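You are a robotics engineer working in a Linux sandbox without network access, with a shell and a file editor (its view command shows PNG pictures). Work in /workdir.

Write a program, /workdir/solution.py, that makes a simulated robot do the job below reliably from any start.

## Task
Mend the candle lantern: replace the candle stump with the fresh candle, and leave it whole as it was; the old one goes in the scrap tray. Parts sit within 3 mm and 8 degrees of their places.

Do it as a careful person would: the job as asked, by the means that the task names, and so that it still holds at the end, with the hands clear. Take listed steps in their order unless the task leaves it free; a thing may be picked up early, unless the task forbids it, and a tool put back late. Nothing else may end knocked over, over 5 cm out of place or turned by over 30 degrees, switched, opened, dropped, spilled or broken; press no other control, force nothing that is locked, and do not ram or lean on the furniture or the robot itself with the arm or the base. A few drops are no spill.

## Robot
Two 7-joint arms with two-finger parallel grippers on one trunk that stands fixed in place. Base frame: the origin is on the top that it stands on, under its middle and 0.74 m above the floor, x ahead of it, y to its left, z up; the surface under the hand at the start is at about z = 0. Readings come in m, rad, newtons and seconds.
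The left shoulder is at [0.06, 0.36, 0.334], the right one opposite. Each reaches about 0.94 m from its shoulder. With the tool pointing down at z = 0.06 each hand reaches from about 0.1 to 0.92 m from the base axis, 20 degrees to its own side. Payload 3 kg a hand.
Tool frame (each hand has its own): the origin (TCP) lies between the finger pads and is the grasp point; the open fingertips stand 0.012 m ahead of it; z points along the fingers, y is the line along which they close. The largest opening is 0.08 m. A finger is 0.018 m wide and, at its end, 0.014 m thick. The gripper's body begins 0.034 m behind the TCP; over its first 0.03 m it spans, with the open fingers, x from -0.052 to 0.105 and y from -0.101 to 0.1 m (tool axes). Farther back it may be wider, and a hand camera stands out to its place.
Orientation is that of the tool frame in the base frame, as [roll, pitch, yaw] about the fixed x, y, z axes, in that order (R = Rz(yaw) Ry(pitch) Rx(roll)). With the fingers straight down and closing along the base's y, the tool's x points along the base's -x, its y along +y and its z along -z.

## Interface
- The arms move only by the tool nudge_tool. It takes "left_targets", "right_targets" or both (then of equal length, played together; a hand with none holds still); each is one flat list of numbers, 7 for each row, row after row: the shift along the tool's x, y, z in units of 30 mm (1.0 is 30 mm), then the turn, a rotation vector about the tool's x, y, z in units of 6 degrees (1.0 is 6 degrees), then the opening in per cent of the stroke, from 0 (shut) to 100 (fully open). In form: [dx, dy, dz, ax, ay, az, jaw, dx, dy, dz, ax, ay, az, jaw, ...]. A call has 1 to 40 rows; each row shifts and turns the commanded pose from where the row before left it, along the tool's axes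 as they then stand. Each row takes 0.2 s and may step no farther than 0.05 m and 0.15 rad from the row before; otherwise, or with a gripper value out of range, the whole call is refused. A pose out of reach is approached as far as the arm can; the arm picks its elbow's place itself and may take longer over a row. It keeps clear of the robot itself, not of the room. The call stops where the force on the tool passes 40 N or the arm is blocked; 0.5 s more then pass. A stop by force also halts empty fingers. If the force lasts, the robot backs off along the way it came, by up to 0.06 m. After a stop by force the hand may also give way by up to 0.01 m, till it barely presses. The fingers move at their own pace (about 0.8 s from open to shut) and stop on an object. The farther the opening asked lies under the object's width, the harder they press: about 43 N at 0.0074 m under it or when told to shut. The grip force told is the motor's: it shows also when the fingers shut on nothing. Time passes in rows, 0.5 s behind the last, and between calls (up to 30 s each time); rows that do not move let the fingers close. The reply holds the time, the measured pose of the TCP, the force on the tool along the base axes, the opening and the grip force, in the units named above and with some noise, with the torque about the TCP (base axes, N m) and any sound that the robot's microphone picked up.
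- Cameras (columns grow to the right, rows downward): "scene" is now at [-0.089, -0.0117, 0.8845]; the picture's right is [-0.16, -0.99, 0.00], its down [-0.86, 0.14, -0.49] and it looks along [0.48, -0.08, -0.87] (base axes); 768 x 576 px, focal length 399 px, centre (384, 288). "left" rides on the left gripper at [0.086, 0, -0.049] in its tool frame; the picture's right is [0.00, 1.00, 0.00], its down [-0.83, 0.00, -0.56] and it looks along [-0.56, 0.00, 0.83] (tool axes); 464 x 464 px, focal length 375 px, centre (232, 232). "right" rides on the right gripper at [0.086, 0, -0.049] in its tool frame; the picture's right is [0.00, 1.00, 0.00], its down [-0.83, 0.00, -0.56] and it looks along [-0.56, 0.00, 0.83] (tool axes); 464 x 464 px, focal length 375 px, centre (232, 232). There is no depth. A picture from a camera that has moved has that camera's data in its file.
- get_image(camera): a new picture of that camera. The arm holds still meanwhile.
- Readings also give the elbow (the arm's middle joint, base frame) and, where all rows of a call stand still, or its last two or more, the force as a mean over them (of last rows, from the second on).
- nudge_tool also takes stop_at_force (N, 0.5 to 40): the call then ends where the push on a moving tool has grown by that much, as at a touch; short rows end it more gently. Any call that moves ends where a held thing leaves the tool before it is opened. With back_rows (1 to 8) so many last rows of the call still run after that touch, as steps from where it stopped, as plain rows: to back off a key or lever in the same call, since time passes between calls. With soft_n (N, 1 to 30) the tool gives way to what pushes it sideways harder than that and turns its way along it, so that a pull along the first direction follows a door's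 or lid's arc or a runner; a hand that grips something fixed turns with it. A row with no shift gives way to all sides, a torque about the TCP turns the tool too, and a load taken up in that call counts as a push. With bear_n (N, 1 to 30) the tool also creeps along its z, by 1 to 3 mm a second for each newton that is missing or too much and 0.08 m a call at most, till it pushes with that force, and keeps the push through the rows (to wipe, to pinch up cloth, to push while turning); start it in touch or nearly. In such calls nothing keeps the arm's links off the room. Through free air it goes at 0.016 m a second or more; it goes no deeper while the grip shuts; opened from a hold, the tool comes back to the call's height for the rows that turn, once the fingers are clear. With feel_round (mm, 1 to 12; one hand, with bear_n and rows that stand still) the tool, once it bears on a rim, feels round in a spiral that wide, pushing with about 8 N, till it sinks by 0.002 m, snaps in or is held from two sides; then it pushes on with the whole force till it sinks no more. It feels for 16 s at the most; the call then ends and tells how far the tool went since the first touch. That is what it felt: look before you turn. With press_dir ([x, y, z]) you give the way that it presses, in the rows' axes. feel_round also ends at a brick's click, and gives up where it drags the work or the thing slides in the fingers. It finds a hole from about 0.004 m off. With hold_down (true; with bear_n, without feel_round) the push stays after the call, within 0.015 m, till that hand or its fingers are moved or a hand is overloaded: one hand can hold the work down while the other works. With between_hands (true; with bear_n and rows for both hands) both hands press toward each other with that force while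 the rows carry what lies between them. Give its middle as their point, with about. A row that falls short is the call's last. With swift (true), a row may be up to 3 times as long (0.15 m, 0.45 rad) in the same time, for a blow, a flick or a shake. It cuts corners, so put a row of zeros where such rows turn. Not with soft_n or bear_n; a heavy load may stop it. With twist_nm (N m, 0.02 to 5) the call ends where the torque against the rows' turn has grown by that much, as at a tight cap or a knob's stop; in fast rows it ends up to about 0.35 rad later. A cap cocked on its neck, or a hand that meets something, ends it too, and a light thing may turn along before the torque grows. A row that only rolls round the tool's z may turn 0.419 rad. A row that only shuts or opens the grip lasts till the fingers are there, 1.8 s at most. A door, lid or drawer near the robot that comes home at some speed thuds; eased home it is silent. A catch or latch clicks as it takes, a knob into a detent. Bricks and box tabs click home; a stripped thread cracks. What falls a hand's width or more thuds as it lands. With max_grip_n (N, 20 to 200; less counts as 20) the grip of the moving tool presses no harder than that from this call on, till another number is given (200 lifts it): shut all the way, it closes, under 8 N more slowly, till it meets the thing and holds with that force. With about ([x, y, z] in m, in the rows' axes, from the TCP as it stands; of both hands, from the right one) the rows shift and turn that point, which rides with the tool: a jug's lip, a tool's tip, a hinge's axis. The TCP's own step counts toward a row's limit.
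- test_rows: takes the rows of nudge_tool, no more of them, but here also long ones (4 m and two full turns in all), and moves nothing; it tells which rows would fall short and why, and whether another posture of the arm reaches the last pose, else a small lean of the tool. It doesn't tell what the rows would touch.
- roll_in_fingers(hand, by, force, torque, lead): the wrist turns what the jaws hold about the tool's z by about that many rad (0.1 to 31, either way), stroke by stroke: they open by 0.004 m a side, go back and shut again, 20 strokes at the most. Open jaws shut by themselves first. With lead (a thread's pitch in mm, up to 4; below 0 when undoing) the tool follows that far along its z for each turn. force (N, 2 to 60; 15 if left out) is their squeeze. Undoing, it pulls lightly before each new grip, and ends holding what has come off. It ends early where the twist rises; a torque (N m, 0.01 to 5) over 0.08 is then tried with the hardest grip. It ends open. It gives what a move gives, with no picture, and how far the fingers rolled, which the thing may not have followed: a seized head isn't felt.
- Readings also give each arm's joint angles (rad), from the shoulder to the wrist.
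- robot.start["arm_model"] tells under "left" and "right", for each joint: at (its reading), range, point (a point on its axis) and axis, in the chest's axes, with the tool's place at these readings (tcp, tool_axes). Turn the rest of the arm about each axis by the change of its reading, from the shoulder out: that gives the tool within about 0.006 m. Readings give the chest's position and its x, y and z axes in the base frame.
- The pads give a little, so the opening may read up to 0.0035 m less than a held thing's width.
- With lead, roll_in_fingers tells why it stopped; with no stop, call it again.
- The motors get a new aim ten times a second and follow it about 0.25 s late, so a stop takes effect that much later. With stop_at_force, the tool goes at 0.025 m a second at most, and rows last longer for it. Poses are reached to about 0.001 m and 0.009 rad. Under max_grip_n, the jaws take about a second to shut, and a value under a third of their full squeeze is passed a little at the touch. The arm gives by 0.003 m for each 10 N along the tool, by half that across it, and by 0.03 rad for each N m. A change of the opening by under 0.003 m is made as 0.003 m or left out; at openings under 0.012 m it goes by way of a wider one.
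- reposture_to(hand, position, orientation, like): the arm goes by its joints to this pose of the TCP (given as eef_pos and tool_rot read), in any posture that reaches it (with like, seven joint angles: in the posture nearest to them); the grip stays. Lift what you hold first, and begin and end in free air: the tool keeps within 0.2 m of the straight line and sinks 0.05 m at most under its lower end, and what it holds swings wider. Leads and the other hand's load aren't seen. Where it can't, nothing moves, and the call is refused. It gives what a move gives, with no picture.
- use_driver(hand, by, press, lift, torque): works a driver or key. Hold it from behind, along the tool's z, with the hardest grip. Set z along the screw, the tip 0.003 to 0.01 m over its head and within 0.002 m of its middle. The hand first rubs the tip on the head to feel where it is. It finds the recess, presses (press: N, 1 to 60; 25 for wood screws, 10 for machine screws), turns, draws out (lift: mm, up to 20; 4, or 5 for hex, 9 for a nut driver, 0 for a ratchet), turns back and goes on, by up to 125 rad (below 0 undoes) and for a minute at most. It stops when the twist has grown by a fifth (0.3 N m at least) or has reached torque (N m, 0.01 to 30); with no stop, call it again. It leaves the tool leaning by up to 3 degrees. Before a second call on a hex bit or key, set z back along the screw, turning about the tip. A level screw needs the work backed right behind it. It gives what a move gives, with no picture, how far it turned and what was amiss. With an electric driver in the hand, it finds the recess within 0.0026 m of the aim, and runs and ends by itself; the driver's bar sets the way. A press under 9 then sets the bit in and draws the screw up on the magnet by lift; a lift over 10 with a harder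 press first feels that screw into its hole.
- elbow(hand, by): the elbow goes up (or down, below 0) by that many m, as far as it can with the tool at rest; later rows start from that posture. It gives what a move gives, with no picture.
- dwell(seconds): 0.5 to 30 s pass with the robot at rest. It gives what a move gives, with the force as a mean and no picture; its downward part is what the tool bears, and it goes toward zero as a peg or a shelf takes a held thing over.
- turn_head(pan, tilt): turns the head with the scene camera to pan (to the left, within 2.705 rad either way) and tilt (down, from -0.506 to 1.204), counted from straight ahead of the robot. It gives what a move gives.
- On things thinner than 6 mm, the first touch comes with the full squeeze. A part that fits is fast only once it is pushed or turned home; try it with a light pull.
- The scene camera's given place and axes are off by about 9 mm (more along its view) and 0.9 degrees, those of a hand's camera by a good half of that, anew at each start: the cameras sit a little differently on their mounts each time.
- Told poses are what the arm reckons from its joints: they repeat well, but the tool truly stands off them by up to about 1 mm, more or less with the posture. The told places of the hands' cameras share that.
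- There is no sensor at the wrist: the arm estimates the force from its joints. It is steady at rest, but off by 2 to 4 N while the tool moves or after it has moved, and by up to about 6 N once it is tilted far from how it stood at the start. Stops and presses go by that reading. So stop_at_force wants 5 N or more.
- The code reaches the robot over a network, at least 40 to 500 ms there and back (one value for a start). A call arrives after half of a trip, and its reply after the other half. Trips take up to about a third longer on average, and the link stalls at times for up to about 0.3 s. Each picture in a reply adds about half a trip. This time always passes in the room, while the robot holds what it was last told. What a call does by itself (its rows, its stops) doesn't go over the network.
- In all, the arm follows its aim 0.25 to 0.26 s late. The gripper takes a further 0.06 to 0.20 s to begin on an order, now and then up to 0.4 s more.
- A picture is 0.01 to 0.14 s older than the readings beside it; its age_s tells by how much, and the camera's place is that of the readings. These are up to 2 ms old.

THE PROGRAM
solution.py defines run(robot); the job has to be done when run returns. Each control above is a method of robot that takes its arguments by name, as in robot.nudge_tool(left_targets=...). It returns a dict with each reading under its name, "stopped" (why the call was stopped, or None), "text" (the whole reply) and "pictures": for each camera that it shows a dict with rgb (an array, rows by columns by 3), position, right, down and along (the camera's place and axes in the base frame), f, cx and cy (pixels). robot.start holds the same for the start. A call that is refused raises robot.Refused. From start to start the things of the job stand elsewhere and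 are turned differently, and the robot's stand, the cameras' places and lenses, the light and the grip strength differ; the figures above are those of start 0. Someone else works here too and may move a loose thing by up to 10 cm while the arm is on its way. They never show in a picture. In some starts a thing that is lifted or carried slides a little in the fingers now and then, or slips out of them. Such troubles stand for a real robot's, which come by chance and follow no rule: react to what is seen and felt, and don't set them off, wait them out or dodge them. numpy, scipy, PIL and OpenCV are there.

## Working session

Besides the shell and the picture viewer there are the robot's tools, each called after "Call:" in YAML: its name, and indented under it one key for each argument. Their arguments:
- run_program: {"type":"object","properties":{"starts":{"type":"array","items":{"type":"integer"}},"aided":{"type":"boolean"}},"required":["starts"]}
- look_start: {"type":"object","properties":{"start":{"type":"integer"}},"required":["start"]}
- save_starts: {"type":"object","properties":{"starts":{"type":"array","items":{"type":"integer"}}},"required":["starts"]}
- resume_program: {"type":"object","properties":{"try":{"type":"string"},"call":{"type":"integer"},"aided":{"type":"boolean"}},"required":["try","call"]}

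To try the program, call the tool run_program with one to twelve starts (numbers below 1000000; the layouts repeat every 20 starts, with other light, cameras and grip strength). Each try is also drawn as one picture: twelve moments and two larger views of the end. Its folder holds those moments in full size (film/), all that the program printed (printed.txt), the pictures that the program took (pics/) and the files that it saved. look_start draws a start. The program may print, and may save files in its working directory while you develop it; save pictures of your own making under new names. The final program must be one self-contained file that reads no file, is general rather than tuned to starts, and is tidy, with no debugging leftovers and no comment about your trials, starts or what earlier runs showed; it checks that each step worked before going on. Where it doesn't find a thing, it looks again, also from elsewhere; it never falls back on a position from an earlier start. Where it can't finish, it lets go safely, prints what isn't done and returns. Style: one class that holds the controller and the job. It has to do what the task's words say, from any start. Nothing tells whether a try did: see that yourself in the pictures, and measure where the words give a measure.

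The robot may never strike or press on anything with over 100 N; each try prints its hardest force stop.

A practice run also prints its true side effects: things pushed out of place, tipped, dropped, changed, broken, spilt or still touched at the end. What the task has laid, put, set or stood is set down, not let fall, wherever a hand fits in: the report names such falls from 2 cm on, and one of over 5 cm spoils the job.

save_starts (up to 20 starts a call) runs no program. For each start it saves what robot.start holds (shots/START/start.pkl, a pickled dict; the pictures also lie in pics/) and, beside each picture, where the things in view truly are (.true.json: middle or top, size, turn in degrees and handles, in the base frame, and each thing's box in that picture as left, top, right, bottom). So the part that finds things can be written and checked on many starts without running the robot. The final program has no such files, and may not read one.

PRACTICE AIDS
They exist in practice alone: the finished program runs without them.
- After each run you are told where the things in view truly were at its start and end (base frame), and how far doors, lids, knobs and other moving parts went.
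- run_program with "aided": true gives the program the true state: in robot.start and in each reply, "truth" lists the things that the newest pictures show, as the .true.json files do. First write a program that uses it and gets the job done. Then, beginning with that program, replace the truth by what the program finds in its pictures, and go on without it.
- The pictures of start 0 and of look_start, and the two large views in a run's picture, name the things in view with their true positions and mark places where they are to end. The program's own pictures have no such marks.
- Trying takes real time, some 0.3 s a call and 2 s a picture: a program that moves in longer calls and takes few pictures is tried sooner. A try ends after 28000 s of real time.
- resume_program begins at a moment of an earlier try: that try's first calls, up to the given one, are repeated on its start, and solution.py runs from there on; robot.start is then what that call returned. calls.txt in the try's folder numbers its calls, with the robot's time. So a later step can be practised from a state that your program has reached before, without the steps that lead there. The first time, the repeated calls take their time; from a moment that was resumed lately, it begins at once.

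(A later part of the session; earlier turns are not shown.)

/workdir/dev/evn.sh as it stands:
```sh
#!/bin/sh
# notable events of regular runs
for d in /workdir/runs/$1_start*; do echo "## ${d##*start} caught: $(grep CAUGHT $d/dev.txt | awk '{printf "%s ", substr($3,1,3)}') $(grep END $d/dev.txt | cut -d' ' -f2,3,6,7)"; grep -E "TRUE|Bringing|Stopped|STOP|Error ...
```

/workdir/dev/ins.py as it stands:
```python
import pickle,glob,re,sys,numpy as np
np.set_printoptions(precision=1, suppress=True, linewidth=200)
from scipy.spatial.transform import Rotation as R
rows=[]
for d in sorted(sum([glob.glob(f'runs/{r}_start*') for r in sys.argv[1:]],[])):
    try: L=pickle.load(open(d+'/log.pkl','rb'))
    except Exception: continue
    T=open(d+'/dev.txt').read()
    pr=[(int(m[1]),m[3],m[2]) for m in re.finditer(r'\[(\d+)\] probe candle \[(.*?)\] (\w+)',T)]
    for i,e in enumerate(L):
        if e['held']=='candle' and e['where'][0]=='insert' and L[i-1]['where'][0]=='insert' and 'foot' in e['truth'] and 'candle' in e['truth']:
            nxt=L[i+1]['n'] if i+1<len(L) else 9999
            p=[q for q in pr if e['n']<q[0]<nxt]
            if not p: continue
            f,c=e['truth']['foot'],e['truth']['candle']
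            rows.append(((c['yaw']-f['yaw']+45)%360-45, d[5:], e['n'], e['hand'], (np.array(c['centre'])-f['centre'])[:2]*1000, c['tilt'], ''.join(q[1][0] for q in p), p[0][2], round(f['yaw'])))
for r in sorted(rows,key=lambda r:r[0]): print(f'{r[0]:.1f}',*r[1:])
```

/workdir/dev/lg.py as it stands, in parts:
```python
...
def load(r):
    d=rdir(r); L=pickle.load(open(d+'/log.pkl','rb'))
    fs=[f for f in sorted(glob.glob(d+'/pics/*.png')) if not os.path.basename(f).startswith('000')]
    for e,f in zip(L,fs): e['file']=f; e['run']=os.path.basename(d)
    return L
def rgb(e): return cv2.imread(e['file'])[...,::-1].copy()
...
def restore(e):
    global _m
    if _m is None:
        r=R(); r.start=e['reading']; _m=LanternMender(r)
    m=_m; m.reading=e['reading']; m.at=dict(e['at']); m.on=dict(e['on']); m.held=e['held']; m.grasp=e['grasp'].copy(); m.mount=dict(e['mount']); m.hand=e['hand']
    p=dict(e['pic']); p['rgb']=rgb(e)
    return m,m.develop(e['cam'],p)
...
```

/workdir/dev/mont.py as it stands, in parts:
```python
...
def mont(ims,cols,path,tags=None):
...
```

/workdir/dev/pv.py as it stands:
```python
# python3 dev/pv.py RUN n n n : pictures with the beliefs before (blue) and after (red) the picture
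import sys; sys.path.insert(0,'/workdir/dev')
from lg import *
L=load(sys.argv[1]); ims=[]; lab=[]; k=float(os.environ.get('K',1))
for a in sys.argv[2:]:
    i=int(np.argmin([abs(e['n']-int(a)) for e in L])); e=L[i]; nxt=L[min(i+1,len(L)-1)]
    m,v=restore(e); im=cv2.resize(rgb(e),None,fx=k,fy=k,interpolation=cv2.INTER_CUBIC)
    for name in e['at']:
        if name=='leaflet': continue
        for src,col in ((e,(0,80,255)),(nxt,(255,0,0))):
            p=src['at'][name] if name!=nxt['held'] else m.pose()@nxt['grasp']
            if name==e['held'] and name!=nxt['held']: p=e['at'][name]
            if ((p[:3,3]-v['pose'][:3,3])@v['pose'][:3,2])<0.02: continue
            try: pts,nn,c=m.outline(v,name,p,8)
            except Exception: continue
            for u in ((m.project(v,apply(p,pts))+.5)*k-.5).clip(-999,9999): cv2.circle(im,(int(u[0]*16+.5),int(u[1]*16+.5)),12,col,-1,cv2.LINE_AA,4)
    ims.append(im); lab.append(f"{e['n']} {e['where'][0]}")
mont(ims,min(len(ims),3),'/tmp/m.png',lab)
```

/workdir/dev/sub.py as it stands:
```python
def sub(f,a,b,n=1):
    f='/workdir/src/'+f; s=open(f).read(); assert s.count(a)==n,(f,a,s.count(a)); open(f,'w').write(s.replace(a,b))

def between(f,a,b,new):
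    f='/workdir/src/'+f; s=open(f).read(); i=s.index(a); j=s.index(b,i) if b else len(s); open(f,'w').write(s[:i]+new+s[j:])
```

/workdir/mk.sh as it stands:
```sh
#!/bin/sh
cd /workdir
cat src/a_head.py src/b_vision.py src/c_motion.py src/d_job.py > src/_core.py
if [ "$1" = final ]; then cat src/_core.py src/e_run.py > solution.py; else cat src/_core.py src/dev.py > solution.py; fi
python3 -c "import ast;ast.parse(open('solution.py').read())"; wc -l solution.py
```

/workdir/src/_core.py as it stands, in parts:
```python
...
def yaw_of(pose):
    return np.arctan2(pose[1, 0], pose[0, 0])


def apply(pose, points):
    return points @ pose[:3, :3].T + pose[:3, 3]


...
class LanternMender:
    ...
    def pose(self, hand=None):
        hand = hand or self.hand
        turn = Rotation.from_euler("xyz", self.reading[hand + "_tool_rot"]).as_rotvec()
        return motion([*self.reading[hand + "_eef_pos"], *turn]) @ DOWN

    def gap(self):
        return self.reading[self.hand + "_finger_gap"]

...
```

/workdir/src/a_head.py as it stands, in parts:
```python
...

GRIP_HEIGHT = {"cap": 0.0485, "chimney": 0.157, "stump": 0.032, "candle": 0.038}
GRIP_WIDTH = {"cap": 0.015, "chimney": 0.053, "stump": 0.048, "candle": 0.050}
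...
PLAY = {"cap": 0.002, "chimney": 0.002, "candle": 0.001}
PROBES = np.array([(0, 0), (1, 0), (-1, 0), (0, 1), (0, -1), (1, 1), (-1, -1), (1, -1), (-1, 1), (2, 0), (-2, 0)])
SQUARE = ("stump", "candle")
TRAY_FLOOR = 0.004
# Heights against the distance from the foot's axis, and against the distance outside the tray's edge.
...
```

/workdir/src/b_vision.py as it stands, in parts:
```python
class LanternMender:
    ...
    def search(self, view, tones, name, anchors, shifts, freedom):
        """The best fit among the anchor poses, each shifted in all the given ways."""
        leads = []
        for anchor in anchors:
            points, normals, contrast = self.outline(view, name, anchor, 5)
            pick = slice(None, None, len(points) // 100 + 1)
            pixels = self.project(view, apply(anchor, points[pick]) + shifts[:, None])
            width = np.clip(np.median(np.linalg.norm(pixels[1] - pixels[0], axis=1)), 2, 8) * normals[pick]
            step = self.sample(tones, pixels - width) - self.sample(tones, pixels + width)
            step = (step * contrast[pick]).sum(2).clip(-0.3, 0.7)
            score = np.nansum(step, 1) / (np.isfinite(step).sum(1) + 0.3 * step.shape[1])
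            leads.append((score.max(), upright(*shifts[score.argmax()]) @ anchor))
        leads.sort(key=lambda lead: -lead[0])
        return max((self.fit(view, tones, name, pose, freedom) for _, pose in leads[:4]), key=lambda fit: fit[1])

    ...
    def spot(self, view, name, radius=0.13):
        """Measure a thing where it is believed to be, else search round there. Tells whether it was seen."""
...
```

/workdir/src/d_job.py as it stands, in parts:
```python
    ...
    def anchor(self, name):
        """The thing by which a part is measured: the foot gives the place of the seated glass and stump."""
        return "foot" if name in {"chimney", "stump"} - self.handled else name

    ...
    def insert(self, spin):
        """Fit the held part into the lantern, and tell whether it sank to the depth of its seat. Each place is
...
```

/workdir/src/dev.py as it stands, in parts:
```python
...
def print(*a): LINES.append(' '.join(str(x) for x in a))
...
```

Call:
run_program:
  starts: [138,139,140,141,142,143,144,145,146,147,148,149]
  aided: true

```text
start 138: the program ran to its end; ended at 363 s after 200 calls; force stops 0; side effects: none; picture: runs/023_start138/film.png
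truly, at the start (base frame, m): lantern foot middle [0.223, 0.27, 0.013], turned -109.0 degrees; fresh candle middle [0.273, 0.013, 0.032], turned 144.0 degrees; glass chimney middle [0.223, 0.27, 0.104], turned -109.0 degrees; smoke cap middle [0.223, 0.27, 0.209], turned -109.0 degrees; candle stump middle [0.223, 0.27, 0.045], turned -109.0 degrees; scrap tray top [0.31, -0.21, 0.004], turned -90.0 degrees; leaflet middle [0.602, 0.075, 0.133], turned -71.0 degrees
truly, at the end (base frame, m): lantern foot middle [0.223, 0.27, 0.013], turned -109.0 degrees; fresh candle middle [0.223, 0.27, 0.048], turned 160.0 degrees; glass chimney middle [0.224, 0.27, 0.104], turned -109.0 degrees; smoke cap middle [0.224, 0.27, 0.209], turned -109.0 degrees; candle stump middle [0.311, -0.173, 0.033], turned 135.0 degrees; scrap tray top [0.31, -0.21, 0.004], turned -90.0 degrees

start 139: the program ran to its end; ended at 504 s after 274 calls; force stops 0; side effects: none; picture: runs/023_start139/film.png
truly, at the start (base frame, m): lantern foot middle [0.309, 0.109, 0.013], turned -42.0 degrees; fresh candle middle [0.336, 0.259, 0.032], turned -58.0 degrees; glass chimney middle [0.309, 0.109, 0.104], turned -42.0 degrees; smoke cap middle [0.309, 0.109, 0.209], turned -42.0 degrees; candle stump middle [0.309, 0.109, 0.045], turned -42.0 degrees; scrap tray top [0.26, -0.26, 0.004], turned -90.0 degrees; leaflet middle [0.58, 0.061, 0.133], turned -95.0 degrees
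truly, at the end (base frame, m): lantern foot middle [0.309, 0.109, 0.013], turned -42.0 degrees; fresh candle middle [0.309, 0.11, 0.048], turned -41.0 degrees; glass chimney middle [0.309, 0.108, 0.104], turned -42.0 degrees; smoke cap middle [0.309, 0.107, 0.209], turned -42.0 degrees; candle stump middle [0.262, -0.259, 0.033], turned -166.0 degrees; scrap tray top [0.26, -0.26, 0.004], turned -90.0 degrees; leaflet middle [0.58, 0.061, 0.133], turned -95.0 degrees

start 140: the program ran to its end; ended at 424 s after 258 calls; force stops 0; side effects: none; picture: runs/023_start140/film.png
truly, at the start (base frame, m): lantern foot middle [0.251, 0.001, 0.013], turned -43.0 degrees; fresh candle middle [0.362, 0.239, 0.032], turned 156.0 degrees; glass chimney middle [0.251, 0.001, 0.104], turned -43.0 degrees; smoke cap middle [0.251, 0.001, 0.209], turned -43.0 degrees; candle stump middle [0.251, 0.001, 0.045], turned -43.0 degrees; scrap tray top [0.31, -0.36, 0.004], turned -90.0 degrees; leaflet middle [0.604, 0.012, 0.133], turned -72.0 degrees; scrap tray middle [0.31, -0.36, 0.013], turned -90.0 degrees
truly, at the end (base frame, m): lantern foot middle [0.251, 0.001, 0.013], turned -43.0 degrees; fresh candle middle [0.25, 0.001, 0.048], turned 47.0 degrees; glass chimney middle [0.251, 0.0, 0.104], turned -44.0 degrees; smoke cap middle [0.251, 0.0, 0.209], turned -43.0 degrees; candle stump middle [0.303, -0.34, 0.033], turned -56.0 degrees; scrap tray top [0.31, -0.36, 0.004], turned -90.0 degrees

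start 141: the program ran to its end; ended at 442 s after 234 calls; force stops 0; side effects: none; picture: runs/023_start141/film.png
truly, at the start (base frame, m): lantern foot middle [0.349, -0.02, 0.013], turned -151.0 degrees; fresh candle middle [0.194, 0.221, 0.032], turned -85.0 degrees; glass chimney middle [0.349, -0.02, 0.104], turned -151.0 degrees; smoke cap middle [0.349, -0.02, 0.209], turned -151.0 degrees; candle stump middle [0.349, -0.02, 0.045], turned -151.0 degrees; scrap tray top [0.26, -0.31, 0.004], turned -90.0 degrees; leaflet middle [0.583, -0.129, 0.133], turned -84.0 degrees
truly, at the end (base frame, m): lantern foot middle [0.35, -0.019, 0.013], turned -151.0 degrees; fresh candle middle [0.35, -0.019, 0.048], turned -152.0 degrees; glass chimney middle [0.351, -0.02, 0.104], turned -152.0 degrees; smoke cap middle [0.351, -0.02, 0.209], turned -153.0 degrees; candle stump middle [0.261, -0.274, 0.033], turned 135.0 degrees; scrap tray top [0.26, -0.31, 0.004], turned -90.0 degrees; leaflet middle [0.583, -0.129, 0.133], turned -84.0 degrees

start 142: the program ran to its end; ended at 326 s after 213 calls; force stops 0; side effects: none; picture: runs/023_start142/film.png
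truly, at the start (base frame, m): lantern foot middle [0.394, 0.107, 0.013], turned -97.0 degrees; fresh candle middle [0.22, 0.229, 0.032], turned 24.0 degrees; glass chimney middle [0.394, 0.107, 0.104], turned -97.0 degrees; smoke cap middle [0.394, 0.107, 0.209], turned -97.0 degrees; candle stump middle [0.394, 0.107, 0.045], turned -97.0 degrees; scrap tray top [0.31, -0.21, 0.004], turned -90.0 degrees; leaflet middle [0.615, 0.141, 0.133], turned -89.0 degrees; scrap tray middle [0.31, -0.21, 0.013], turned -90.0 degrees
truly, at the end (base frame, m): lantern foot middle [0.394, 0.107, 0.013], turned -97.0 degrees; fresh candle middle [0.394, 0.107, 0.048], turned -97.0 degrees; glass chimney middle [0.394, 0.106, 0.104], turned -97.0 degrees; smoke cap middle [0.394, 0.107, 0.209], turned -97.0 degrees; candle stump middle [0.311, -0.176, 0.033], turned -134.0 degrees; scrap tray top [0.31, -0.21, 0.004], turned -90.0 degrees; leaflet middle [0.615, 0.141, 0.133], turned -89.0 degrees

start 143: the program ran to its end; ended at 421 s after 246 calls; force stops 0; side effects: none; picture: runs/023_start143/film.png
truly, at the start (base frame, m): lantern foot middle [0.211, 0.102, 0.013], turned -108.0 degrees; fresh candle middle [0.34, 0.306, 0.032], turned -11.0 degrees; glass chimney middle [0.211, 0.102, 0.104], turned -108.0 degrees; smoke cap middle [0.211, 0.102, 0.209], turned -108.0 degrees; candle stump middle [0.211, 0.102, 0.045], turned -108.0 degrees; scrap tray top [0.26, -0.26, 0.004], turned -90.0 degrees; leaflet middle [0.57, 0.099, 0.133], turned -93.0 degrees
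truly, at the end (base frame, m): lantern foot middle [0.211, 0.102, 0.013], turned -108.0 degrees; fresh candle middle [0.21, 0.103, 0.048], turned 71.0 degrees; glass chimney middle [0.211, 0.103, 0.104], turned -108.0 degrees; smoke cap middle [0.211, 0.103, 0.209], turned -108.0 degrees; candle stump middle [0.263, -0.26, 0.033], turned 105.0 degrees; scrap tray top [0.26, -0.26, 0.004], turned -90.0 degrees

start 144: the program ran to its end; ended at 312 s after 199 calls; force stops 0; side effects: none; picture: runs/023_start144/film.png
truly, at the start (base frame, m): lantern foot middle [0.37, -0.111, 0.013], turned -42.0 degrees; fresh candle middle [0.337, 0.09, 0.032], turned 134.0 degrees; glass chimney middle [0.37, -0.111, 0.104], turned -42.0 degrees; smoke cap middle [0.37, -0.111, 0.209], turned -42.0 degrees; candle stump middle [0.37, -0.111, 0.045], turned -42.0 degrees; scrap tray top [0.31, -0.41, 0.004], turned -90.0 degrees; leaflet middle [0.617, 0.0, 0.133], turned -100.0 degrees
truly, at the end (base frame, m): lantern foot middle [0.371, -0.111, 0.013], turned -42.0 degrees; fresh candle middle [0.371, -0.111, 0.048], turned -132.0 degrees; glass chimney middle [0.372, -0.11, 0.104], turned -42.0 degrees; smoke cap middle [0.371, -0.11, 0.209], turned -42.0 degrees; candle stump middle [0.311, -0.375, 0.033], turned -136.0 degrees; scrap tray top [0.31, -0.41, 0.004], turned -90.0 degrees; leaflet middle [0.617, 0.0, 0.133], turned -100.0 degrees

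start 145: the program ran to its end; ended at 493 s after 258 calls; force stops 0; side effects: none; picture: runs/023_start145/film.png
truly, at the start (base frame, m): lantern foot middle [0.288, 0.037, 0.013], turned -98.0 degrees; fresh candle middle [0.268, 0.263, 0.032], turned -138.0 degrees; glass chimney middle [0.288, 0.037, 0.104], turned -98.0 degrees; smoke cap middle [0.288, 0.037, 0.209], turned -98.0 degrees; candle stump middle [0.288, 0.037, 0.045], turned -98.0 degrees; scrap tray top [0.26, -0.26, 0.004], turned -90.0 degrees; leaflet middle [0.575, -0.046, 0.133], turned -93.0 degrees
truly, at the end (base frame, m): lantern foot middle [0.288, 0.037, 0.013], turned -98.0 degrees; fresh candle middle [0.288, 0.037, 0.048], turned -98.0 degrees; glass chimney middle [0.288, 0.036, 0.104], turned 25.0 degrees; smoke cap middle [0.288, 0.037, 0.209], turned -102.0 degrees; candle stump middle [0.262, -0.26, 0.033], turned -165.0 degrees; scrap tray top [0.26, -0.26, 0.004], turned -90.0 degrees; leaflet middle [0.575, -0.046, 0.133], turned -93.0 degrees

start 146: the program ran to its end; ended at 394 s after 224 calls; force stops 0; side effects: none; picture: runs/023_start146/film.png
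truly, at the start (base frame, m): lantern foot middle [0.277, 0.003, 0.013], turned -50.0 degrees; fresh candle middle [0.253, 0.222, 0.032], turned 171.0 degrees; glass chimney middle [0.277, 0.003, 0.104], turned -50.0 degrees; smoke cap middle [0.277, 0.003, 0.209], turned -50.0 degrees; candle stump middle [0.277, 0.003, 0.045], turned -50.0 degrees; scrap tray top [0.26, -0.26, 0.004], turned -90.0 degrees; leaflet middle [0.544, 0.077, 0.133], turned -100.0 degrees
truly, at the end (base frame, m): lantern foot middle [0.277, 0.003, 0.013], turned -50.0 degrees; fresh candle middle [0.277, 0.003, 0.048], turned 130.0 degrees; glass chimney middle [0.278, 0.003, 0.104], turned -50.0 degrees; smoke cap middle [0.277, 0.003, 0.209], turned -49.0 degrees; candle stump middle [0.262, -0.26, 0.033], turned -75.0 degrees; scrap tray top [0.26, -0.26, 0.004], turned -90.0 degrees; leaflet middle [0.544, 0.077, 0.133], turned -100.0 degrees

start 147: the program ran to its end; ended at 501 s after 227 calls; force stops 0; side effects: none; picture: runs/023_start147/film.png
truly, at the start (base frame, m): lantern foot middle [0.322, -0.012, 0.013], turned -102.0 degrees; fresh candle middle [0.345, 0.255, 0.032], turned -117.0 degrees; glass chimney middle [0.322, -0.012, 0.104], turned -102.0 degrees; smoke cap middle [0.322, -0.012, 0.209], turned -102.0 degrees; candle stump middle [0.322, -0.012, 0.045], turned -102.0 degrees; scrap tray top [0.31, -0.31, 0.004], turned -90.0 degrees; leaflet middle [0.564, 0.026, 0.133], turned -89.0 degrees
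truly, at the end (base frame, m): lantern foot middle [0.322, -0.012, 0.013], turned -102.0 degrees; fresh candle middle [0.322, -0.013, 0.048], turned -102.0 degrees; glass chimney middle [0.322, -0.01, 0.104], turned -101.0 degrees; smoke cap middle [0.322, -0.01, 0.209], turned -101.0 degrees; candle stump middle [0.31, -0.308, 0.033], turned -165.0 degrees; scrap tray top [0.31, -0.31, 0.004], turned -90.0 degrees; leaflet middle [0.564, 0.026, 0.133], turned -89.0 degrees

start 148: the program ran to its end; ended at 357 s after 209 calls; force stops 0; side effects: none; picture: runs/023_start148/film.png
truly, at the start (base frame, m): lantern foot middle [0.362, 0.271, 0.013], turned -97.0 degrees; fresh candle middle [0.248, 0.109, 0.032], turned 177.0 degrees; glass chimney middle [0.362, 0.271, 0.104], turned -97.0 degrees; smoke cap middle [0.362, 0.271, 0.209], turned -97.0 degrees; candle stump middle [0.362, 0.271, 0.045], turned -97.0 degrees; scrap tray top [0.31, -0.21, 0.004], turned -90.0 degrees; leaflet middle [0.596, 0.158, 0.133], turned -96.0 degrees
truly, at the end (base frame, m): lantern foot middle [0.362, 0.271, 0.013], turned -97.0 degrees; fresh candle middle [0.361, 0.27, 0.048], turned 173.0 degrees; glass chimney middle [0.362, 0.271, 0.104], turned -96.0 degrees; smoke cap middle [0.362, 0.27, 0.209], turned -97.0 degrees; candle stump middle [0.312, -0.176, 0.033], turned 136.0 degrees; scrap tray top [0.31, -0.21, 0.004], turned -90.0 degrees; leaflet middle [0.596, 0.158, 0.133], turned -96.0 degrees

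start 149: the program ran to its end; ended at 352 s after 206 calls; force stops 0; side effects: none; picture: runs/023_start149/film.png
truly, at the start (base frame, m): lantern foot middle [0.355, 0.017, 0.013], turned -13.0 degrees; fresh candle middle [0.367, 0.185, 0.032], turned 137.0 degrees; glass chimney middle [0.355, 0.017, 0.104], turned -13.0 degrees; smoke cap middle [0.355, 0.017, 0.209], turned -13.0 degrees; candle stump middle [0.355, 0.017, 0.045], turned -13.0 degrees; scrap tray top [0.31, -0.31, 0.004], turned -90.0 degrees; leaflet middle [0.579, -0.059, 0.133], turned -81.0 degrees
truly, at the end (base frame, m): lantern foot middle [0.355, 0.017, 0.013], turned -13.0 degrees; fresh candle middle [0.355, 0.017, 0.048], turned 167.0 degrees; glass chimney middle [0.355, 0.017, 0.104], turned -13.0 degrees; smoke cap middle [0.355, 0.017, 0.209], turned -14.0 degrees; candle stump middle [0.313, -0.31, 0.033], turned -75.0 degrees; scrap tray top [0.31, -0.31, 0.004], turned -90.0 degrees; leaflet middle [0.579, -0.059, 0.133], turned -81.0 degrees
```

```bash
cd /workdir && timeout 100 dev/evn.sh 023 150 10; grep -A40 "== chimney -> table" runs/023_start145/dev.txt | grep -E "picked|touch|==" | cut -c1-170 | head; grep -A40 "== chimney -> foot" runs/023_start145/dev.txt | grep -E "picked|touch|==" | cut -c1-170 | head
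```

```text
## 138 caught:  calls 200 t 363.3
 [24] NOTE right row 12 (row 12: the arm would meet the other arm; short by 0.003 m and 0.105 rad)
## 139 caught: can can can can can  calls 274 t 503.5
chimney to the foot: the chimney has moved by 0.157 m.
## 140 caught: can can can can can can can can can  calls 258 t 424.2
 [95] SLIDE stump [ 0.5 -1.2 -4.5] -> [ 1. -2.2 -7. ] yaw 1 tilt 0 7 
 [96] t=193.9 STOP stopped in row 1 (left hand): the held thing left the tool; z 0.0731 gap 0.0166
 [96] SLIDE stump [ 1. -2.2 -7. ] -> [ 9.4 1.3 -40.1] yaw 4 tilt 7 0 
 [112] MOVE candle [362. 239. 32.] -> [363. 241. 32.] yaw 0 tilt 0 0 
## 141 caught:  calls 234 t 441.5
 [88] t=177.7 STOP stopped in row 1 (left hand): the held thing left the tool; z 0.0706 gap 0.0
 [106] MOVE stump [349. -20. 45.] -> [351. -19. 45.] yaw 0 tilt 0 0 
## 142 caught: can can  calls 213 t 325.9
## 143 caught:  calls 246 t 421.0
 [93] SLIDE stump [ 0.5 -2. -3.3] -> [ 1.4 -2.9 -5.8] yaw 0 tilt 0 6 
## 144 caught:  calls 199 t 312.3
## 145 caught: can chi chi chi  calls 257 t 492.7
 [165] MOVE chimney [459. 261. 88.] -> [476. 257. 88.] yaw 0 tilt 0 0 
chimney to the foot: the chimney has moved by 0.063 m.
 [248] SLIDE cap [ -0.2 0.3 -23.1] -> [ -0.2 0.1 -23.8] yaw -4 tilt 0 0 
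## 146 caught:  calls 224 t 394.2
 [133] SLIDE candle [ -1.1 -0.4 -26.9] -> [ -1.3 -0.3 -41.4] yaw 0 tilt 0 0 
## 147 caught:  calls 227 t 500.7
## 148 caught:  calls 209 t 356.5
## 149 caught: chi  calls 206 t 352.3
== chimney -> table call 46 t=111.7 real 86
   [59] picked  chimney right gap 0.0534 [   1.     0.  -156.7] q [ 0.6 -0.2  0.5  2.5  0.1  0.9 -0.6]
   [63] touch -0.5 chimney err [  1.1  -0.7 -35. ] yaw 8.0 tilt 0.3/1 at [459.6 259.  156.7] xy off [0.3 0.8]
== stump -> tray call 68 t=148.1 real 108
   [106] picked  stump left gap 0.0467 [  0.1   0.5 -31.9] q [ 1.   0.1 -0.   2.7  0.   0.3 -0.8]
   [111] touch -0.2 stump err [  0.1   0.7 -32.2] yaw -0.2 tilt 0.0/0 at [ 261.4 -259.8   35.9] xy off [0.8 0.4]
== candle -> foot call 116 t=255.2 real 145
   [138] picked  candle right gap 0.0498 [ -0.3  -0.6 -38.1] q [ 1.2  0.7  0.1  1.8 -0.1  0.7 -1. ]
== chimney -> foot call 161 t=346.0 real 176
   [187] picked  chimney right gap 0.0531 [  -0.     0.  -157.2] q [ 1.   0.9 -0.2  1.2  0.1  1.1  1.1]
   [221] touch 0.2 chimney err [ -2.3  -0.9 -17.3] yaw 5.5 tilt 0.1/0 at [287.8  35.9 173.2] xy off [-0.   0.4]
== cap -> foot call 226 t=441.1 real 217
   [241] picked  cap right gap 0.0149 [  0.1   0.  -49.1] q [ 1.2  0.3  0.2  2.4 -0.2  0.4  1.3]
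   [250] touch 0.1 cap err [  0.7  -0.2 -17.9] yaw 7.7 tilt 0.1/0 at [289.2  36.5 232.1] xy off [0.2 0.2]
```

```bash
cd /workdir && awk '/== candle/{f=1} f' runs/023_start140/dev.txt | cut -c1-170 | head -28; echo; awk '/== candle/{f=1} f' runs/023_start139/dev.txt | cut -c1-170 | grep -E "held|probe|insert|touch|pick" | head -18;  echo; awk '/== chimney -> foot/{f=1} f' runs/023_start145/dev.txt | cut -c1-170 | head -20; timeout 100 python3 dev/ins.py 023
```

```text
== candle -> foot call 102 t=202.7 real 126
   [104] ['look_round', 'find'] spot candle True [0.91] err [0.2 0.1 0. ] yaw -0.0 tilt 0.0/0 z=0.320
   [107] ['pick', 'pick'] spot candle True [0.96] err [ 0.9  1.1 -0. ] yaw 0.2 tilt 0.0/0 z=0.113
   [110] ['pick', 'pick'] spot candle True [0.85] err [ 1.4  1.3 -0. ] yaw 0.1 tilt 0.0/0 z=0.038
   [112] !!! TRUE MOVE candle [362. 239.  32.] -> [363. 241.  32.] yaw 0 tilt 0 0 hand [363.5 240.6  37.8] gap 0.0498
   [115] held candle [0.84, 0.84, 0.84, 0.84, 0.2] d=[0.  0.9 0. ] err [ 0.7  1.  -0.1] yaw 0.0 tilt 0.0/0 gap 0.0498
   [115] picked  candle left gap 0.0498 [  0.    0.9 -37.8] q [ 0.3  0.   0.   2.9  0.   0.2 -0. ]
   [117] held candle [0.68, 0.68, 0.68, 0.31, 0.31] d=[ 0.  -0.1  0. ] err [-0.1 -0.9 -0.8] yaw -0.1 tilt 0.3/0 gap 0.0498
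   [117] ['insert', 'insert'] spot foot True [0.81] err [ 0.7 -0.1 -0.5] yaw -0.0 tilt 0.0/0 z=0.098
   [120] held candle [0.61, 0.61, 0.6, 0.33, 0.27] d=[ 0.  -0.3  0. ] err [-0.4 -0.3  0.7] yaw -0.1 tilt 0.2/0 gap 0.0498
   [120] ['insert', 'insert'] spot foot True [0.93] err [ 0.5  0.3 -0.5] yaw 0.1 tilt 0.0/0 z=0.072
   [125] probe candle [ 0.1 -0.5  1.7] CAUGHT
   [132] probe candle [-0.1 -0.1  2.2] CAUGHT
   [139] probe candle [0.9 0.5 2. ] CAUGHT
   [146] probe candle [-0.9 -0.   2.1] CAUGHT
   [150] probe candle [0.4 0.  2.1] CAUGHT
   [157] probe candle [-0.2 -0.2  2.2] CAUGHT
   [164] probe candle [0.  0.1 2. ] CAUGHT
   [170] probe candle [-0.   0.   2.1] CAUGHT
   [177] probe candle [-0.4 -0.2  2.4] CAUGHT
   [182] probe candle [ 0.1 -0.5  0.3] FREE
   [184] touch -0.0 candle err [ -2.2  -2.  -18. ] yaw 0.2 tilt 0.1/0 at [249.8   0.2  53.8] xy off [-0.3  0.2]
   [189] ['look_round', 'find'] spot foot True [0.62] err [ 1.1  0.5 -0.5] yaw 0.1 tilt 0.0/0 z=0.135
   [189] ['look_round', 'find'] spot candle True [0.73] err [1.2 0.2 0. ] yaw -0.3 tilt 0.0/0 z=0.135
== chimney -> foot call 189 t=320.6 real 179
   [192] ['look_round', 'find'] spot chimney True [0.8] err [ 0.   0.9 -0.5] yaw 43.0 tilt 0.0/0 z=0.320
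   [195] ['pick', 'pick'] spot chimney True [0.85] err [ 0.8  0.8 -0.5] yaw 43.0 tilt 0.0/0 z=0.225
   [199] ['pick', 'pick'] spot chimney True [0.73] err [ 0.9  1.  -0.5] yaw 43.0 tilt 0.0/0 z=0.157

   [125] ['pick', 'pick'] spot candle True [0.9] err [ 1.9 -0.8 -0. ] yaw 0.3 tilt 0.0/0 z=0.113
   [128] ['pick', 'pick'] spot candle True [0.81] err [ 2. -1. -0.] yaw -0.2 tilt 0.0/0 z=0.037
   [134] held candle [0.8, 0.8, 0.8, 0.76, 0.18] d=[ 0.  -0.4  0. ] err [ 1.8 -0.3  0. ] yaw -0.3 tilt 0.0/0 gap 0.0499
   [134] picked  candle right gap 0.0499 [ -0.2  -0.4 -38.3] q [ 1.2  0.7 -0.   1.7  0.   0.7 -1. ]
   [136] held candle [0.69, 0.68, 0.69, 0.37, 0.37] d=[0.  0.1 0. ] err [ 1.7 -0.9 -0.2] yaw -0.3 tilt 0.3/0 gap 0.0499
   [136] ['insert', 'insert'] spot foot True [0.84] err [ 2.5 -0.5 -0.5] yaw 0.2 tilt 0.0/0 z=0.099
   [139] held candle [0.65, 0.65, 0.63, 0.29, 0.29] d=[0.  0.7 0. ] err [ 1.2 -1.   0.2] yaw -0.8 tilt 0.2/0 gap 0.0499
   [139] ['insert', 'insert'] spot foot True [0.9] err [ 2.3 -0.4 -0.5] yaw 0.2 tilt 0.0/0 z=0.071
   [144] probe candle [ 0.2 -0.3  1.8] CAUGHT
   [150] probe candle [ 0.3 -0.3  1.9] CAUGHT
   [156] probe candle [-0.2 -0.2  2.1] CAUGHT
   [163] probe candle [-0.6 -0.2  1.8] CAUGHT
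   [169] probe candle [0.5 0.  1.8] CAUGHT
   [176] probe candle [-0.6 -0.5 -0.1] FREE
   [178] touch -0.1 candle err [  0.7  -0.5 -17.1] yaw -0.5 tilt 0.0/0 at [309.8 108.9  54.3] xy off [ 0.9 -0. ]
   [189] ['pick', 'pick'] spot chimney True [0.51, 0.51, 0.39, 0.28, 0.64, 0.65, 0.64, 0.65, 0.29] err [ 47.2 150.1  -0.5] yaw 42.0 tilt 0.0/0 z=0.225
   [200] ['pick', 'pick'] spot chimney True [0.31, 0.53, 0.31, 0.23, 0.73, 0.55, 0.55, 0.75, 0.73] err [-1.  -1.1 -0.5] yaw 42.0 tilt 0.0/0 z=0.224
   [210] ['pick', 'pick'] spot chimney True [0.52, 0.52, 0.32, 0.51, 0.39, 0.51, 0.64, 0.5, 0.58] err [ 2.1  1.8 -0.5] yaw 42.0 tilt 0.0/0 z=0.225

== chimney -> foot call 161 t=346.0 real 176
   [164] ['look_round', 'find'] spot chimney True [0.84] err [ 1.7 -0.2 -0.5] yaw 8.0 tilt 0.0/0 z=0.320
   [165] !!! TRUE MOVE chimney [459. 261.  88.] -> [476. 257.  88.] yaw 0 tilt 0 0 hand [459.7 261.4 225.2] gap 0.0798
   [166] !!! TRUE MOVE chimney [476. 257.  88.] -> [520. 247.  88.] yaw 2 tilt 0 0 hand [460.9 261.1 225. ] gap 0.0798
   [167] ['pick', 'pick'] spot chimney True [0.04, 0.81, 0.35, 0.81, 0.35, 0.81, 0.81, 0.81, 0.81] err [ 2.1 -0.2 -0.5] yaw 6.0 tilt 0.0/0 z=0.225
Bringing the chimney to the foot: the chimney has moved by 0.063 m.
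   [171] ['look_round', 'find'] spot chimney True [0.73] err [ 2.3  0.1 -0.5] yaw 6.0 tilt 0.0/0 z=0.320
   [173] ['look_round', 'find'] spot foot True [0.81] err [ 1.9  0.  -0.5] yaw 0.1 tilt 0.0/0 z=0.320
   [175] ['look_round', 'find'] spot chimney True [0.82] err [ 2.3  0.3 -0.5] yaw 6.0 tilt 0.0/0 z=0.319
   [179] ['pick', 'pick'] spot chimney True [0.69] err [ 1.4  0.3 -0.5] yaw 6.0 tilt 0.0/0 z=0.226
   [182] ['pick', 'pick'] spot chimney True [0.78] err [ 1.4  0.4 -0.5] yaw 6.0 tilt 0.0/0 z=0.157
   [187] held chimney [0.8, 0.77, 0.79, 0.76, 0.69] d=[0. 0. 0.] err [ 1.1  0.1 -0.7] yaw 6.0 tilt 0.1/0 gap 0.0531
   [187] picked  chimney right gap 0.0531 [  -0.     0.  -157.2] q [ 1.   0.9 -0.2  1.2  0.1  1.1  1.1]
   [189] held chimney [0.7, 0.7, 0.7, 0.49, 0.22] d=[0. 0. 0.] err [-1.1  0.3 -0.5] yaw 5.6 tilt 0.2/0 gap 0.0531
   [189] ['insert', 'insert'] spot foot True [0.9] err [ 1.9 -0.5 -0.5] yaw 0.1 tilt 0.0/0 z=0.270
   [194] held chimney [0.51, 0.57, 0.58, 0.58, 0.27] d=[0. 0. 0.] err [ 0.3 -0.3 -0.1] yaw 5.7 tilt 0.1/0 gap 0.0531
   [194] ['insert', 'insert'] spot foot True [0.8] err [ 1.7 -0.6 -0.5] yaw 0.1 tilt 0.0/0 z=0.191
   [199] probe chimney [-0.5  0.2  1.6] CAUGHT
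   [205] probe chimney [ 0.3 -0.6  2.6] CAUGHT
   [211] probe chimney [ 0.6 -0.2  1.8] CAUGHT
-1.0 023_start145 143 right [ 0. -1.] 0 CF -0.1 -0.2  2.4 -98
0.0 023_start141 158 right [1. 0.] 0 F  0.1  0.3 -0.4 -151
0.0 023_start147 140 right [ 0. -1.] 0 F  0.3  0.6 -0.7 -102
1.0 023_start139 139 right [1. 0.] 0 CCCCCF  0.2 -0.3  1.8 -42
1.0 023_start142 118 right [0. 0.] 0 CCF -0.4  0.2  1.8 -97
90.0 023_start140 120 left [1. 1.] 0 CCCCCCCCCF  0.1 -0.5  1.7 -43
179.0 023_start143 172 right [0. 1.] 0 F 0.3 0.2 0.4 -108
180.0 023_start149 122 left [-1.  0.] 0 F  0.2  0.3 -0.1 -13
181.0 023_start146 140 right [0. 0.] 0 F -0.2 -0.1 -0.7 -50
270.0 023_start138 120 right [0. 0.] 0 F 0.1 0.2 0.  -109
270.0 023_start144 120 left [-1.  0.] 0 F  0.4  0.3 -0.1 -42
270.0 023_start148 124 right [0. 0.] 0 F -0.1  0.1 -0.5 -97
```

```bash
cd /workdir && awk '/== chimney -> foot/{f=1} f' runs/023_start139/dev.txt | cut -c1-170 | head -14; K=0.9 python3 dev/pv.py runs/023_start139 189 200 210
```

```text
== chimney -> foot call 183 t=348.5 real 182
   [186] ['look_round', 'find'] spot chimney True [0.6, 0.59, 0.27, 0.2, 0.29, 0.6, 0.48, 0.52, 0.42] err [ 1.3  0.5 -0.5] yaw 42.0 tilt 0.0/0 z=0.320
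   [189] ['pick', 'pick'] spot chimney True [0.51, 0.51, 0.39, 0.28, 0.64, 0.65, 0.64, 0.65, 0.29] err [ 47.2 150.1  -0.5] yaw 42.0 tilt 0.0/0 z=0.225
Bringing the chimney to the foot: the chimney has moved by 0.157 m.
   [192] ['look_round', 'find'] spot chimney True [0.67] err [ 48.  153.2  -0.5] yaw 42.0 tilt 0.0/0 z=0.320
   [194] ['look_round', 'find'] spot foot True [0.85] err [ 1.8  0.2 -0.5] yaw 0.2 tilt 0.0/0 z=0.320
   [196] ['look_round', 'find'] spot chimney True [0.6] err [ 52.4 150.8  -0.5] yaw 42.0 tilt 0.0/0 z=0.320
   [200] ['pick', 'pick'] spot chimney True [0.31, 0.53, 0.31, 0.23, 0.73, 0.55, 0.55, 0.75, 0.73] err [-1.  -1.1 -0.5] yaw 42.0 tilt 0.0/0 z=0.224
Bringing the chimney to the foot: the chimney has moved by 0.161 m.
   [203] ['look_round', 'find'] spot chimney True [0.52, 0.53, 0.29, 0.34, 0.3, 0.51, 0.51, 0.51, 0.51] err [ 1.6  0.5 -0.5] yaw 42.0 tilt 0.0/0 z=0.320
   [205] ['look_round', 'find'] spot foot True [0.85] err [ 1.7 -0.  -0.5] yaw 0.2 tilt 0.0/0 z=0.319
   [207] ['look_round', 'find'] spot chimney True [0.55, 0.55, 0.31, 0.29, 0.36, 0.54, 0.57, 0.57, 0.55] err [ 1.4  0.3 -0.5] yaw 42.0 tilt 0.0/0 z=0.320
   [210] ['pick', 'pick'] spot chimney True [0.52, 0.52, 0.32, 0.51, 0.39, 0.51, 0.64, 0.5, 0.58] err [ 2.1  1.8 -0.5] yaw 42.0 tilt 0.0/0 z=0.225
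   [213] ['pick', 'pick'] spot chimney True [0.56, 0.56, 0.44, 0.17, 0.4, 0.56, 0.45, 0.57, 0.51] err [ 2.4  0.  -0.5] yaw 42.0 tilt 0.0/0 z=0.157
```

View /tmp/m.png

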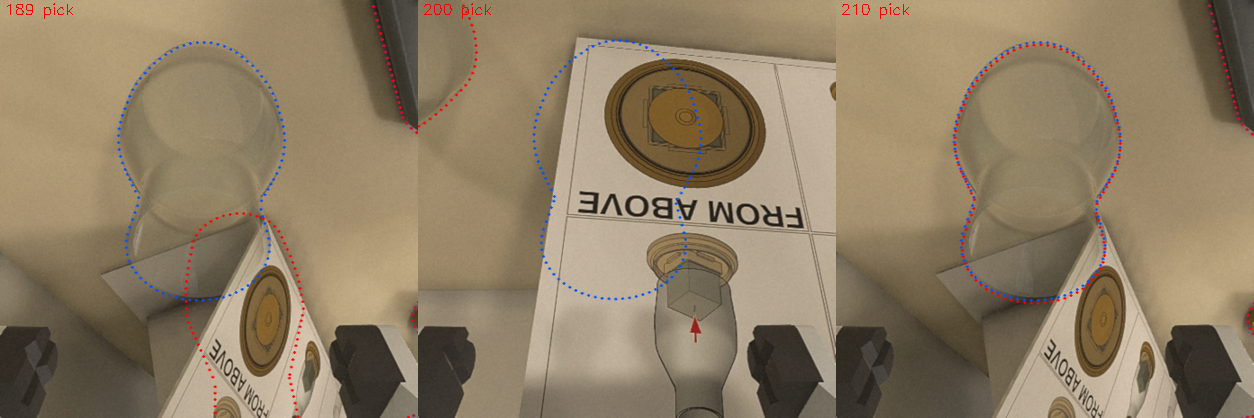

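```bash
cd /workdir && for d in runs/022_* runs/023_*; do echo "${d##*start} $(grep -E "picked .*stump|SLIDE stump|STOP.*left the tool" $d/dev.txt | sed 's/hand \[.*//; s/q \[.*//; s/!!! TRUE//; s/t=.*left the tool;/LEFT/; s/picked *stump//; s/  */ /g' | grep -E "gap 0.04|stump|LEFT" | head -4 | tr '\n' '|' | cut -c1-260)"; done; awk '/== stump/{f=1} f' runs/023_start141/dev.txt | cut -c1-170 | head -12
```

```text
126  [39] LEFT the commanded pose is now the z 0.1961 gap 0.0| [109] left gap 0.0474 [ -0.1 1.3 -31.9] |
127  [88] left gap 0.0471 [ 0.4 1.5 -31.8] |
128  [88] right gap 0.0481 [ 0.4 -1.8 -32. ] | [89] SLIDE stump [-0.8 -1. -3.5] -> [-0.2 -3. -7.3] yaw 1 tilt 0 9 |
129  [89] left gap 0.0481 [ 0.1 -1.2 -32.3] |
130  [90] left gap 0.0482 [ 0.2 0. -32.1] |
131  [90] left gap 0.0465 [ 0.4 0.3 -32.4] |
132  [87] left gap 0.0472 [ -0.3 1. -31.8] |
133  [91] left gap 0.0471 [ -0.5 -0.1 -32.4] |
134  [59] LEFT the commanded pose is now the z 0.2325 gap 0.0039| [105] left gap 0.0479 [ -0.1 -1.9 -32.6] |
135  [96] left gap 0.048 [ 0.4 -0.8 -32.2] |
136  [85] right gap 0.0465 [ -0.3 1.4 -32.5] | [131] left gap 0.048 [ -0.1 -2. -32.1] |
137  [93] left gap 0.0482 [ 0.1 -0.8 -32. ] |
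138  [90] right gap 0.0481 [ 0.1 -2.3 -31.9] |
139  [89] left gap 0.0472 [ -0.4 1.1 -31.9] |
140  [94] left gap 0.0479 [ -0.1 0.2 -32.2] | [95] SLIDE stump [ 0.5 -1.2 -4.5] -> [ 1. -2.2 -7. ] yaw 1 tilt 0 7 | [96] LEFT the commanded pose is now the z 0.0731 gap 0.0166| [96] SLIDE stump [ 1. -2.2 -7. ] -> [ 9.4 1.3 -40.1] yaw 4 tilt 7 0 |
141  [88] LEFT the commanded pose is now the z 0.0706 gap 0.0| [109] left gap 0.0479 [ 0.1 1.7 -32.4] |
142  [90] right gap 0.0471 [ -0.2 0.1 -31.6] |
143  [90] right gap 0.0479 [ -0.5 -0.3 -32.1] | [93] SLIDE stump [ 0.5 -2. -3.3] -> [ 1.4 -2.9 -5.8] yaw 0 tilt 0 6 | [134] left gap 0.0479 [ -0.5 1.2 -31.8] |
144  [91] left gap 0.047 [ -0.1 0.3 -32.1] |
145  [106] left gap 0.0467 [ 0.1 0.5 -31.9] |
146  [90] left gap 0.0482 [ 0.2 -1. -32.2] |
147  [87] left gap 0.0468 [ 0.3 0.1 -31.7] |
148  [90] right gap 0.0479 [ -0.3 -0.9 -32. ] |
149  [92] left gap 0.0483 [ 0.7 -0.9 -31.7] |
== stump -> tray call 68 t=144.7 real 108
   [70] ['look_round', 'find'] spot foot True [0.93] err [ 1.4  0.5 -0.5] yaw -0.1 tilt 0.0/0 z=0.320
   [74] ['look_round', 'find'] spot tray True [0.9] err [ 1.4  0.5 -9. ] yaw -0.0 tilt 0.0/0 z=0.320
   [76] ['look_round', 'find'] spot foot True [0.93] err [ 1.4  0.3 -0.5] yaw -0.0 tilt 0.0/0 z=0.320
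   [79] ['pick', 'pick'] spot foot True [0.96] err [ 1.1 -0.2 -0.5] yaw 0.1 tilt 0.0/0 z=0.124
   [83] ['pick', 'pick'] spot foot True [0.78] err [ 1.6 -0.7 -0.5] yaw 0.5 tilt 0.0/0 z=0.048
   [88] t=177.7 STOP stopped in row 1 (left hand): the held thing left the tool; the commanded pose is now the  z 0.0706 gap 0.0
Bringing the stump to the tray: the stump slipped out of the fingers.
   [93] ['look_round', 'find'] spot foot True [0.93] err [ 0.8  0.6 -0.5] yaw 0.5 tilt 0.0/0 z=0.320
   [93] ['look_round', 'find'] spot stump True [0.37, 0.32, 0.33, 0.22, 0.15, 0.24, 0.2, 0.23, 0.24] err [ 0.2 -0.1  0. ] yaw -0.0 tilt 0.0/0 z=0.320
   [95] ['look_round', 'find'] spot tray True [0.89] err [ 1.4  0.3 -9. ] yaw 0.0 tilt 0.0/0 z=0.319
   [97] ['look_round', 'find'] spot foot True [0.93] err [ 0.9  0.4 -0.5] yaw 0.5 tilt 0.0/0 z=0.320
```

```bash
cd /workdir && cat > dev/stg.py <<'E'
import sys; sys.path.insert(0,'/workdir/dev')
from lg import *
rows=[];ims=[];lab=[]
for d in sorted(sum([glob.glob(f'/workdir/runs/{r}_start*') for r in sys.argv[1:]],[])):
    L=load(d)
    for i,e in enumerate(L):
        if e['held']=='stump' and e['where'][0]=='pick' and 'stump' in e['truth']:
            m,v=restore(e); t=e['truth']['stump']; t2=L[i+1]['truth'].get('stump',{})
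            c=apply(np.linalg.inv(m.pose()),np.array(t['centre']))*1000
            m2=Rotation.from_euler('xyz',L[i+1]['reading'][e['hand']+'_tool_rot'])
            rel=(t['yaw']-np.degrees(yaw_of(m.pose()))+45)%360-45
            rows.append((round(rel/90)%2,round(rel),d[-3:],m.gap(),c.round(1),t['tilt'],t2.get('tilt'),e['reading'][e['hand']+'_grip_force'],rgb(e),rgb(L[i+1])))
rows.sort(key=lambda r:r[:2])
for r in rows: print(*r[1:8])
pick=[r for r in rows if r[2] in os.environ.get('S','').split()]
if pick: mont([r[k][230:464,110:354] for k in (8,9) for r in pick],len(pick),'/tmp/m.png',[f'{r[2]} {r[1]}' for r in pick]*2)
E
S="128 140 143 127 144" timeout 300 python3 dev/stg.py 022 023
```

```text
-1 126 0.0474 [-0.9  0.3 -2.8] 0 1 29.0
-1 127 0.0471 [-1.   0.4 -3.5] 0 0 41.5
-1 139 0.0472 [-1.6 -0.2 -3.1] 0 0 32.9
-1 144 0.047 [ 0.1  0.1 -3.8] 0 0 23.3
0 131 0.0465 [-0.8  0.  -3.8] 2 2 24.2
0 132 0.0472 [-2.   0.1 -3.3] 0 0 38.9
0 133 0.0471 [-0.9  0.5 -3. ] 0 0 26.6
0 145 0.0467 [ 0.6  0.6 -3. ] 0 0 34.8
0 147 0.0468 [-0.8  0.5 -2.7] 0 0 42.4
180 136 0.0465 [-1.5  0.3 -3.2] 0 1 30.0
181 142 0.0471 [ 1.4 -0.  -3.1] 0 0 28.0
89 129 0.0481 [ 0.6 -0.7 -3.7] 1 0 25.9
89 137 0.0482 [-0.2 -0.2 -3.1] 0 0 38.7
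89 140 0.0479 [ 0.5 -1.2 -4.5] 0 0 38.3
90 130 0.0482 [-0.9 -0.7 -3.3] 0 0 28.2
90 134 0.0479 [ 0.1 -0.8 -3.8] 1 0 42.0
90 135 0.048 [ 1.1 -1.2 -3.3] 0 0 30.8
90 136 0.048 [-1.2 -0.5 -3.6] 0 0 29.2
90 138 0.0481 [-0.1 -1.5 -2.9] 0 0 29.1
90 143 0.0479 [ 0.3 -2.3 -3.4] 0 0 38.0
90 146 0.0482 [-0.7 -1.  -3. ] 0 0 24.8
90 148 0.0479 [ 0.2 -1.4 -3.8] 0 0 37.0
91 128 0.0481 [-0.8 -1.  -3.5] 0 9 38.6
91 149 0.0483 [-0.8 -1.8 -3.2] 0 1 35.7
270 141 0.0479 [-1.1  1.6 -3.4] 0 1 36.9
270 143 0.0479 [-0.8  0.9 -2.9] 0 0 38.2
```

View /tmp/m.png

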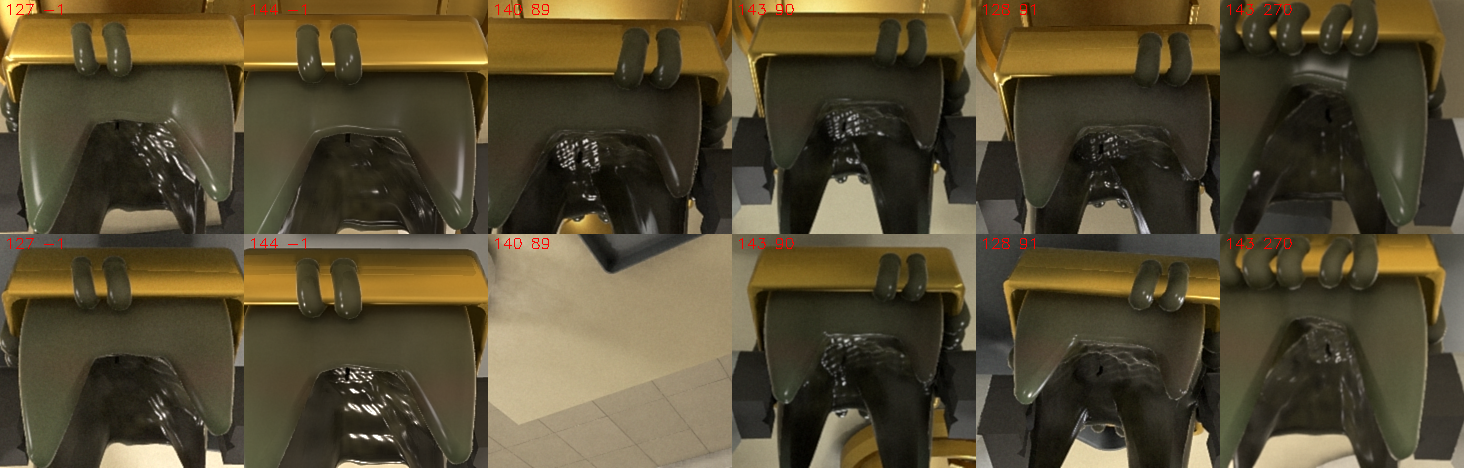

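```bash
cd /workdir && python3 - <<'E'
import sys; sys.path.insert(0,'/workdir/dev')
from sub import *
sub('a_head.py','"stump": 0.032, "candle": 0.038}','"stump": 0.03, "candle": 0.038}')
sub('a_head.py','''PROBES = np.array([(0, 0), (1, 0), (-1, 0), (0, 1), (0, -1), (1, 1), (-1, -1), (1, -1), (-1, 1), (2, 0), (-2, 0)])
''','''PROBES = np.array([(0, 0), (1, 0), (-1, 0), (0, 1), (0, -1), (1, 1), (-1, -1), (1, -1), (-1, 1),
                   (2, 0), (-2, 0), (0, 2), (0, -2)])
''')
sub('b_vision.py','''            leads.append((score.max(),''','''            if "leaflet" in self.at:  # nothing stands where the leaflet does
                places = apply(np.linalg.inv(self.at["leaflet"]), anchor[:3, 3] + shifts)
                score[(np.abs(places[:, :2]) < (0.21, 0.1)).all(1)] = -1
            leads.append((score.max(),''')
E
./mk.sh && python3 - <<'E'
import sys; sys.path.insert(0,'/workdir/dev')
from lg import *
L=load('runs/023_start139'); e=[e for e in L if e['n']==189][0]; m,v=restore(e); m.handled={'chimney','cap','stump','candle'}
print(m.spot(v,'chimney'), m.at['chimney'][:3,3], e['truth']['chimney']['centre'])
E
```

```text
1102 solution.py
True [ 0.47 -0.26  0.  ] [0.463, -0.262, 0.088]
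```

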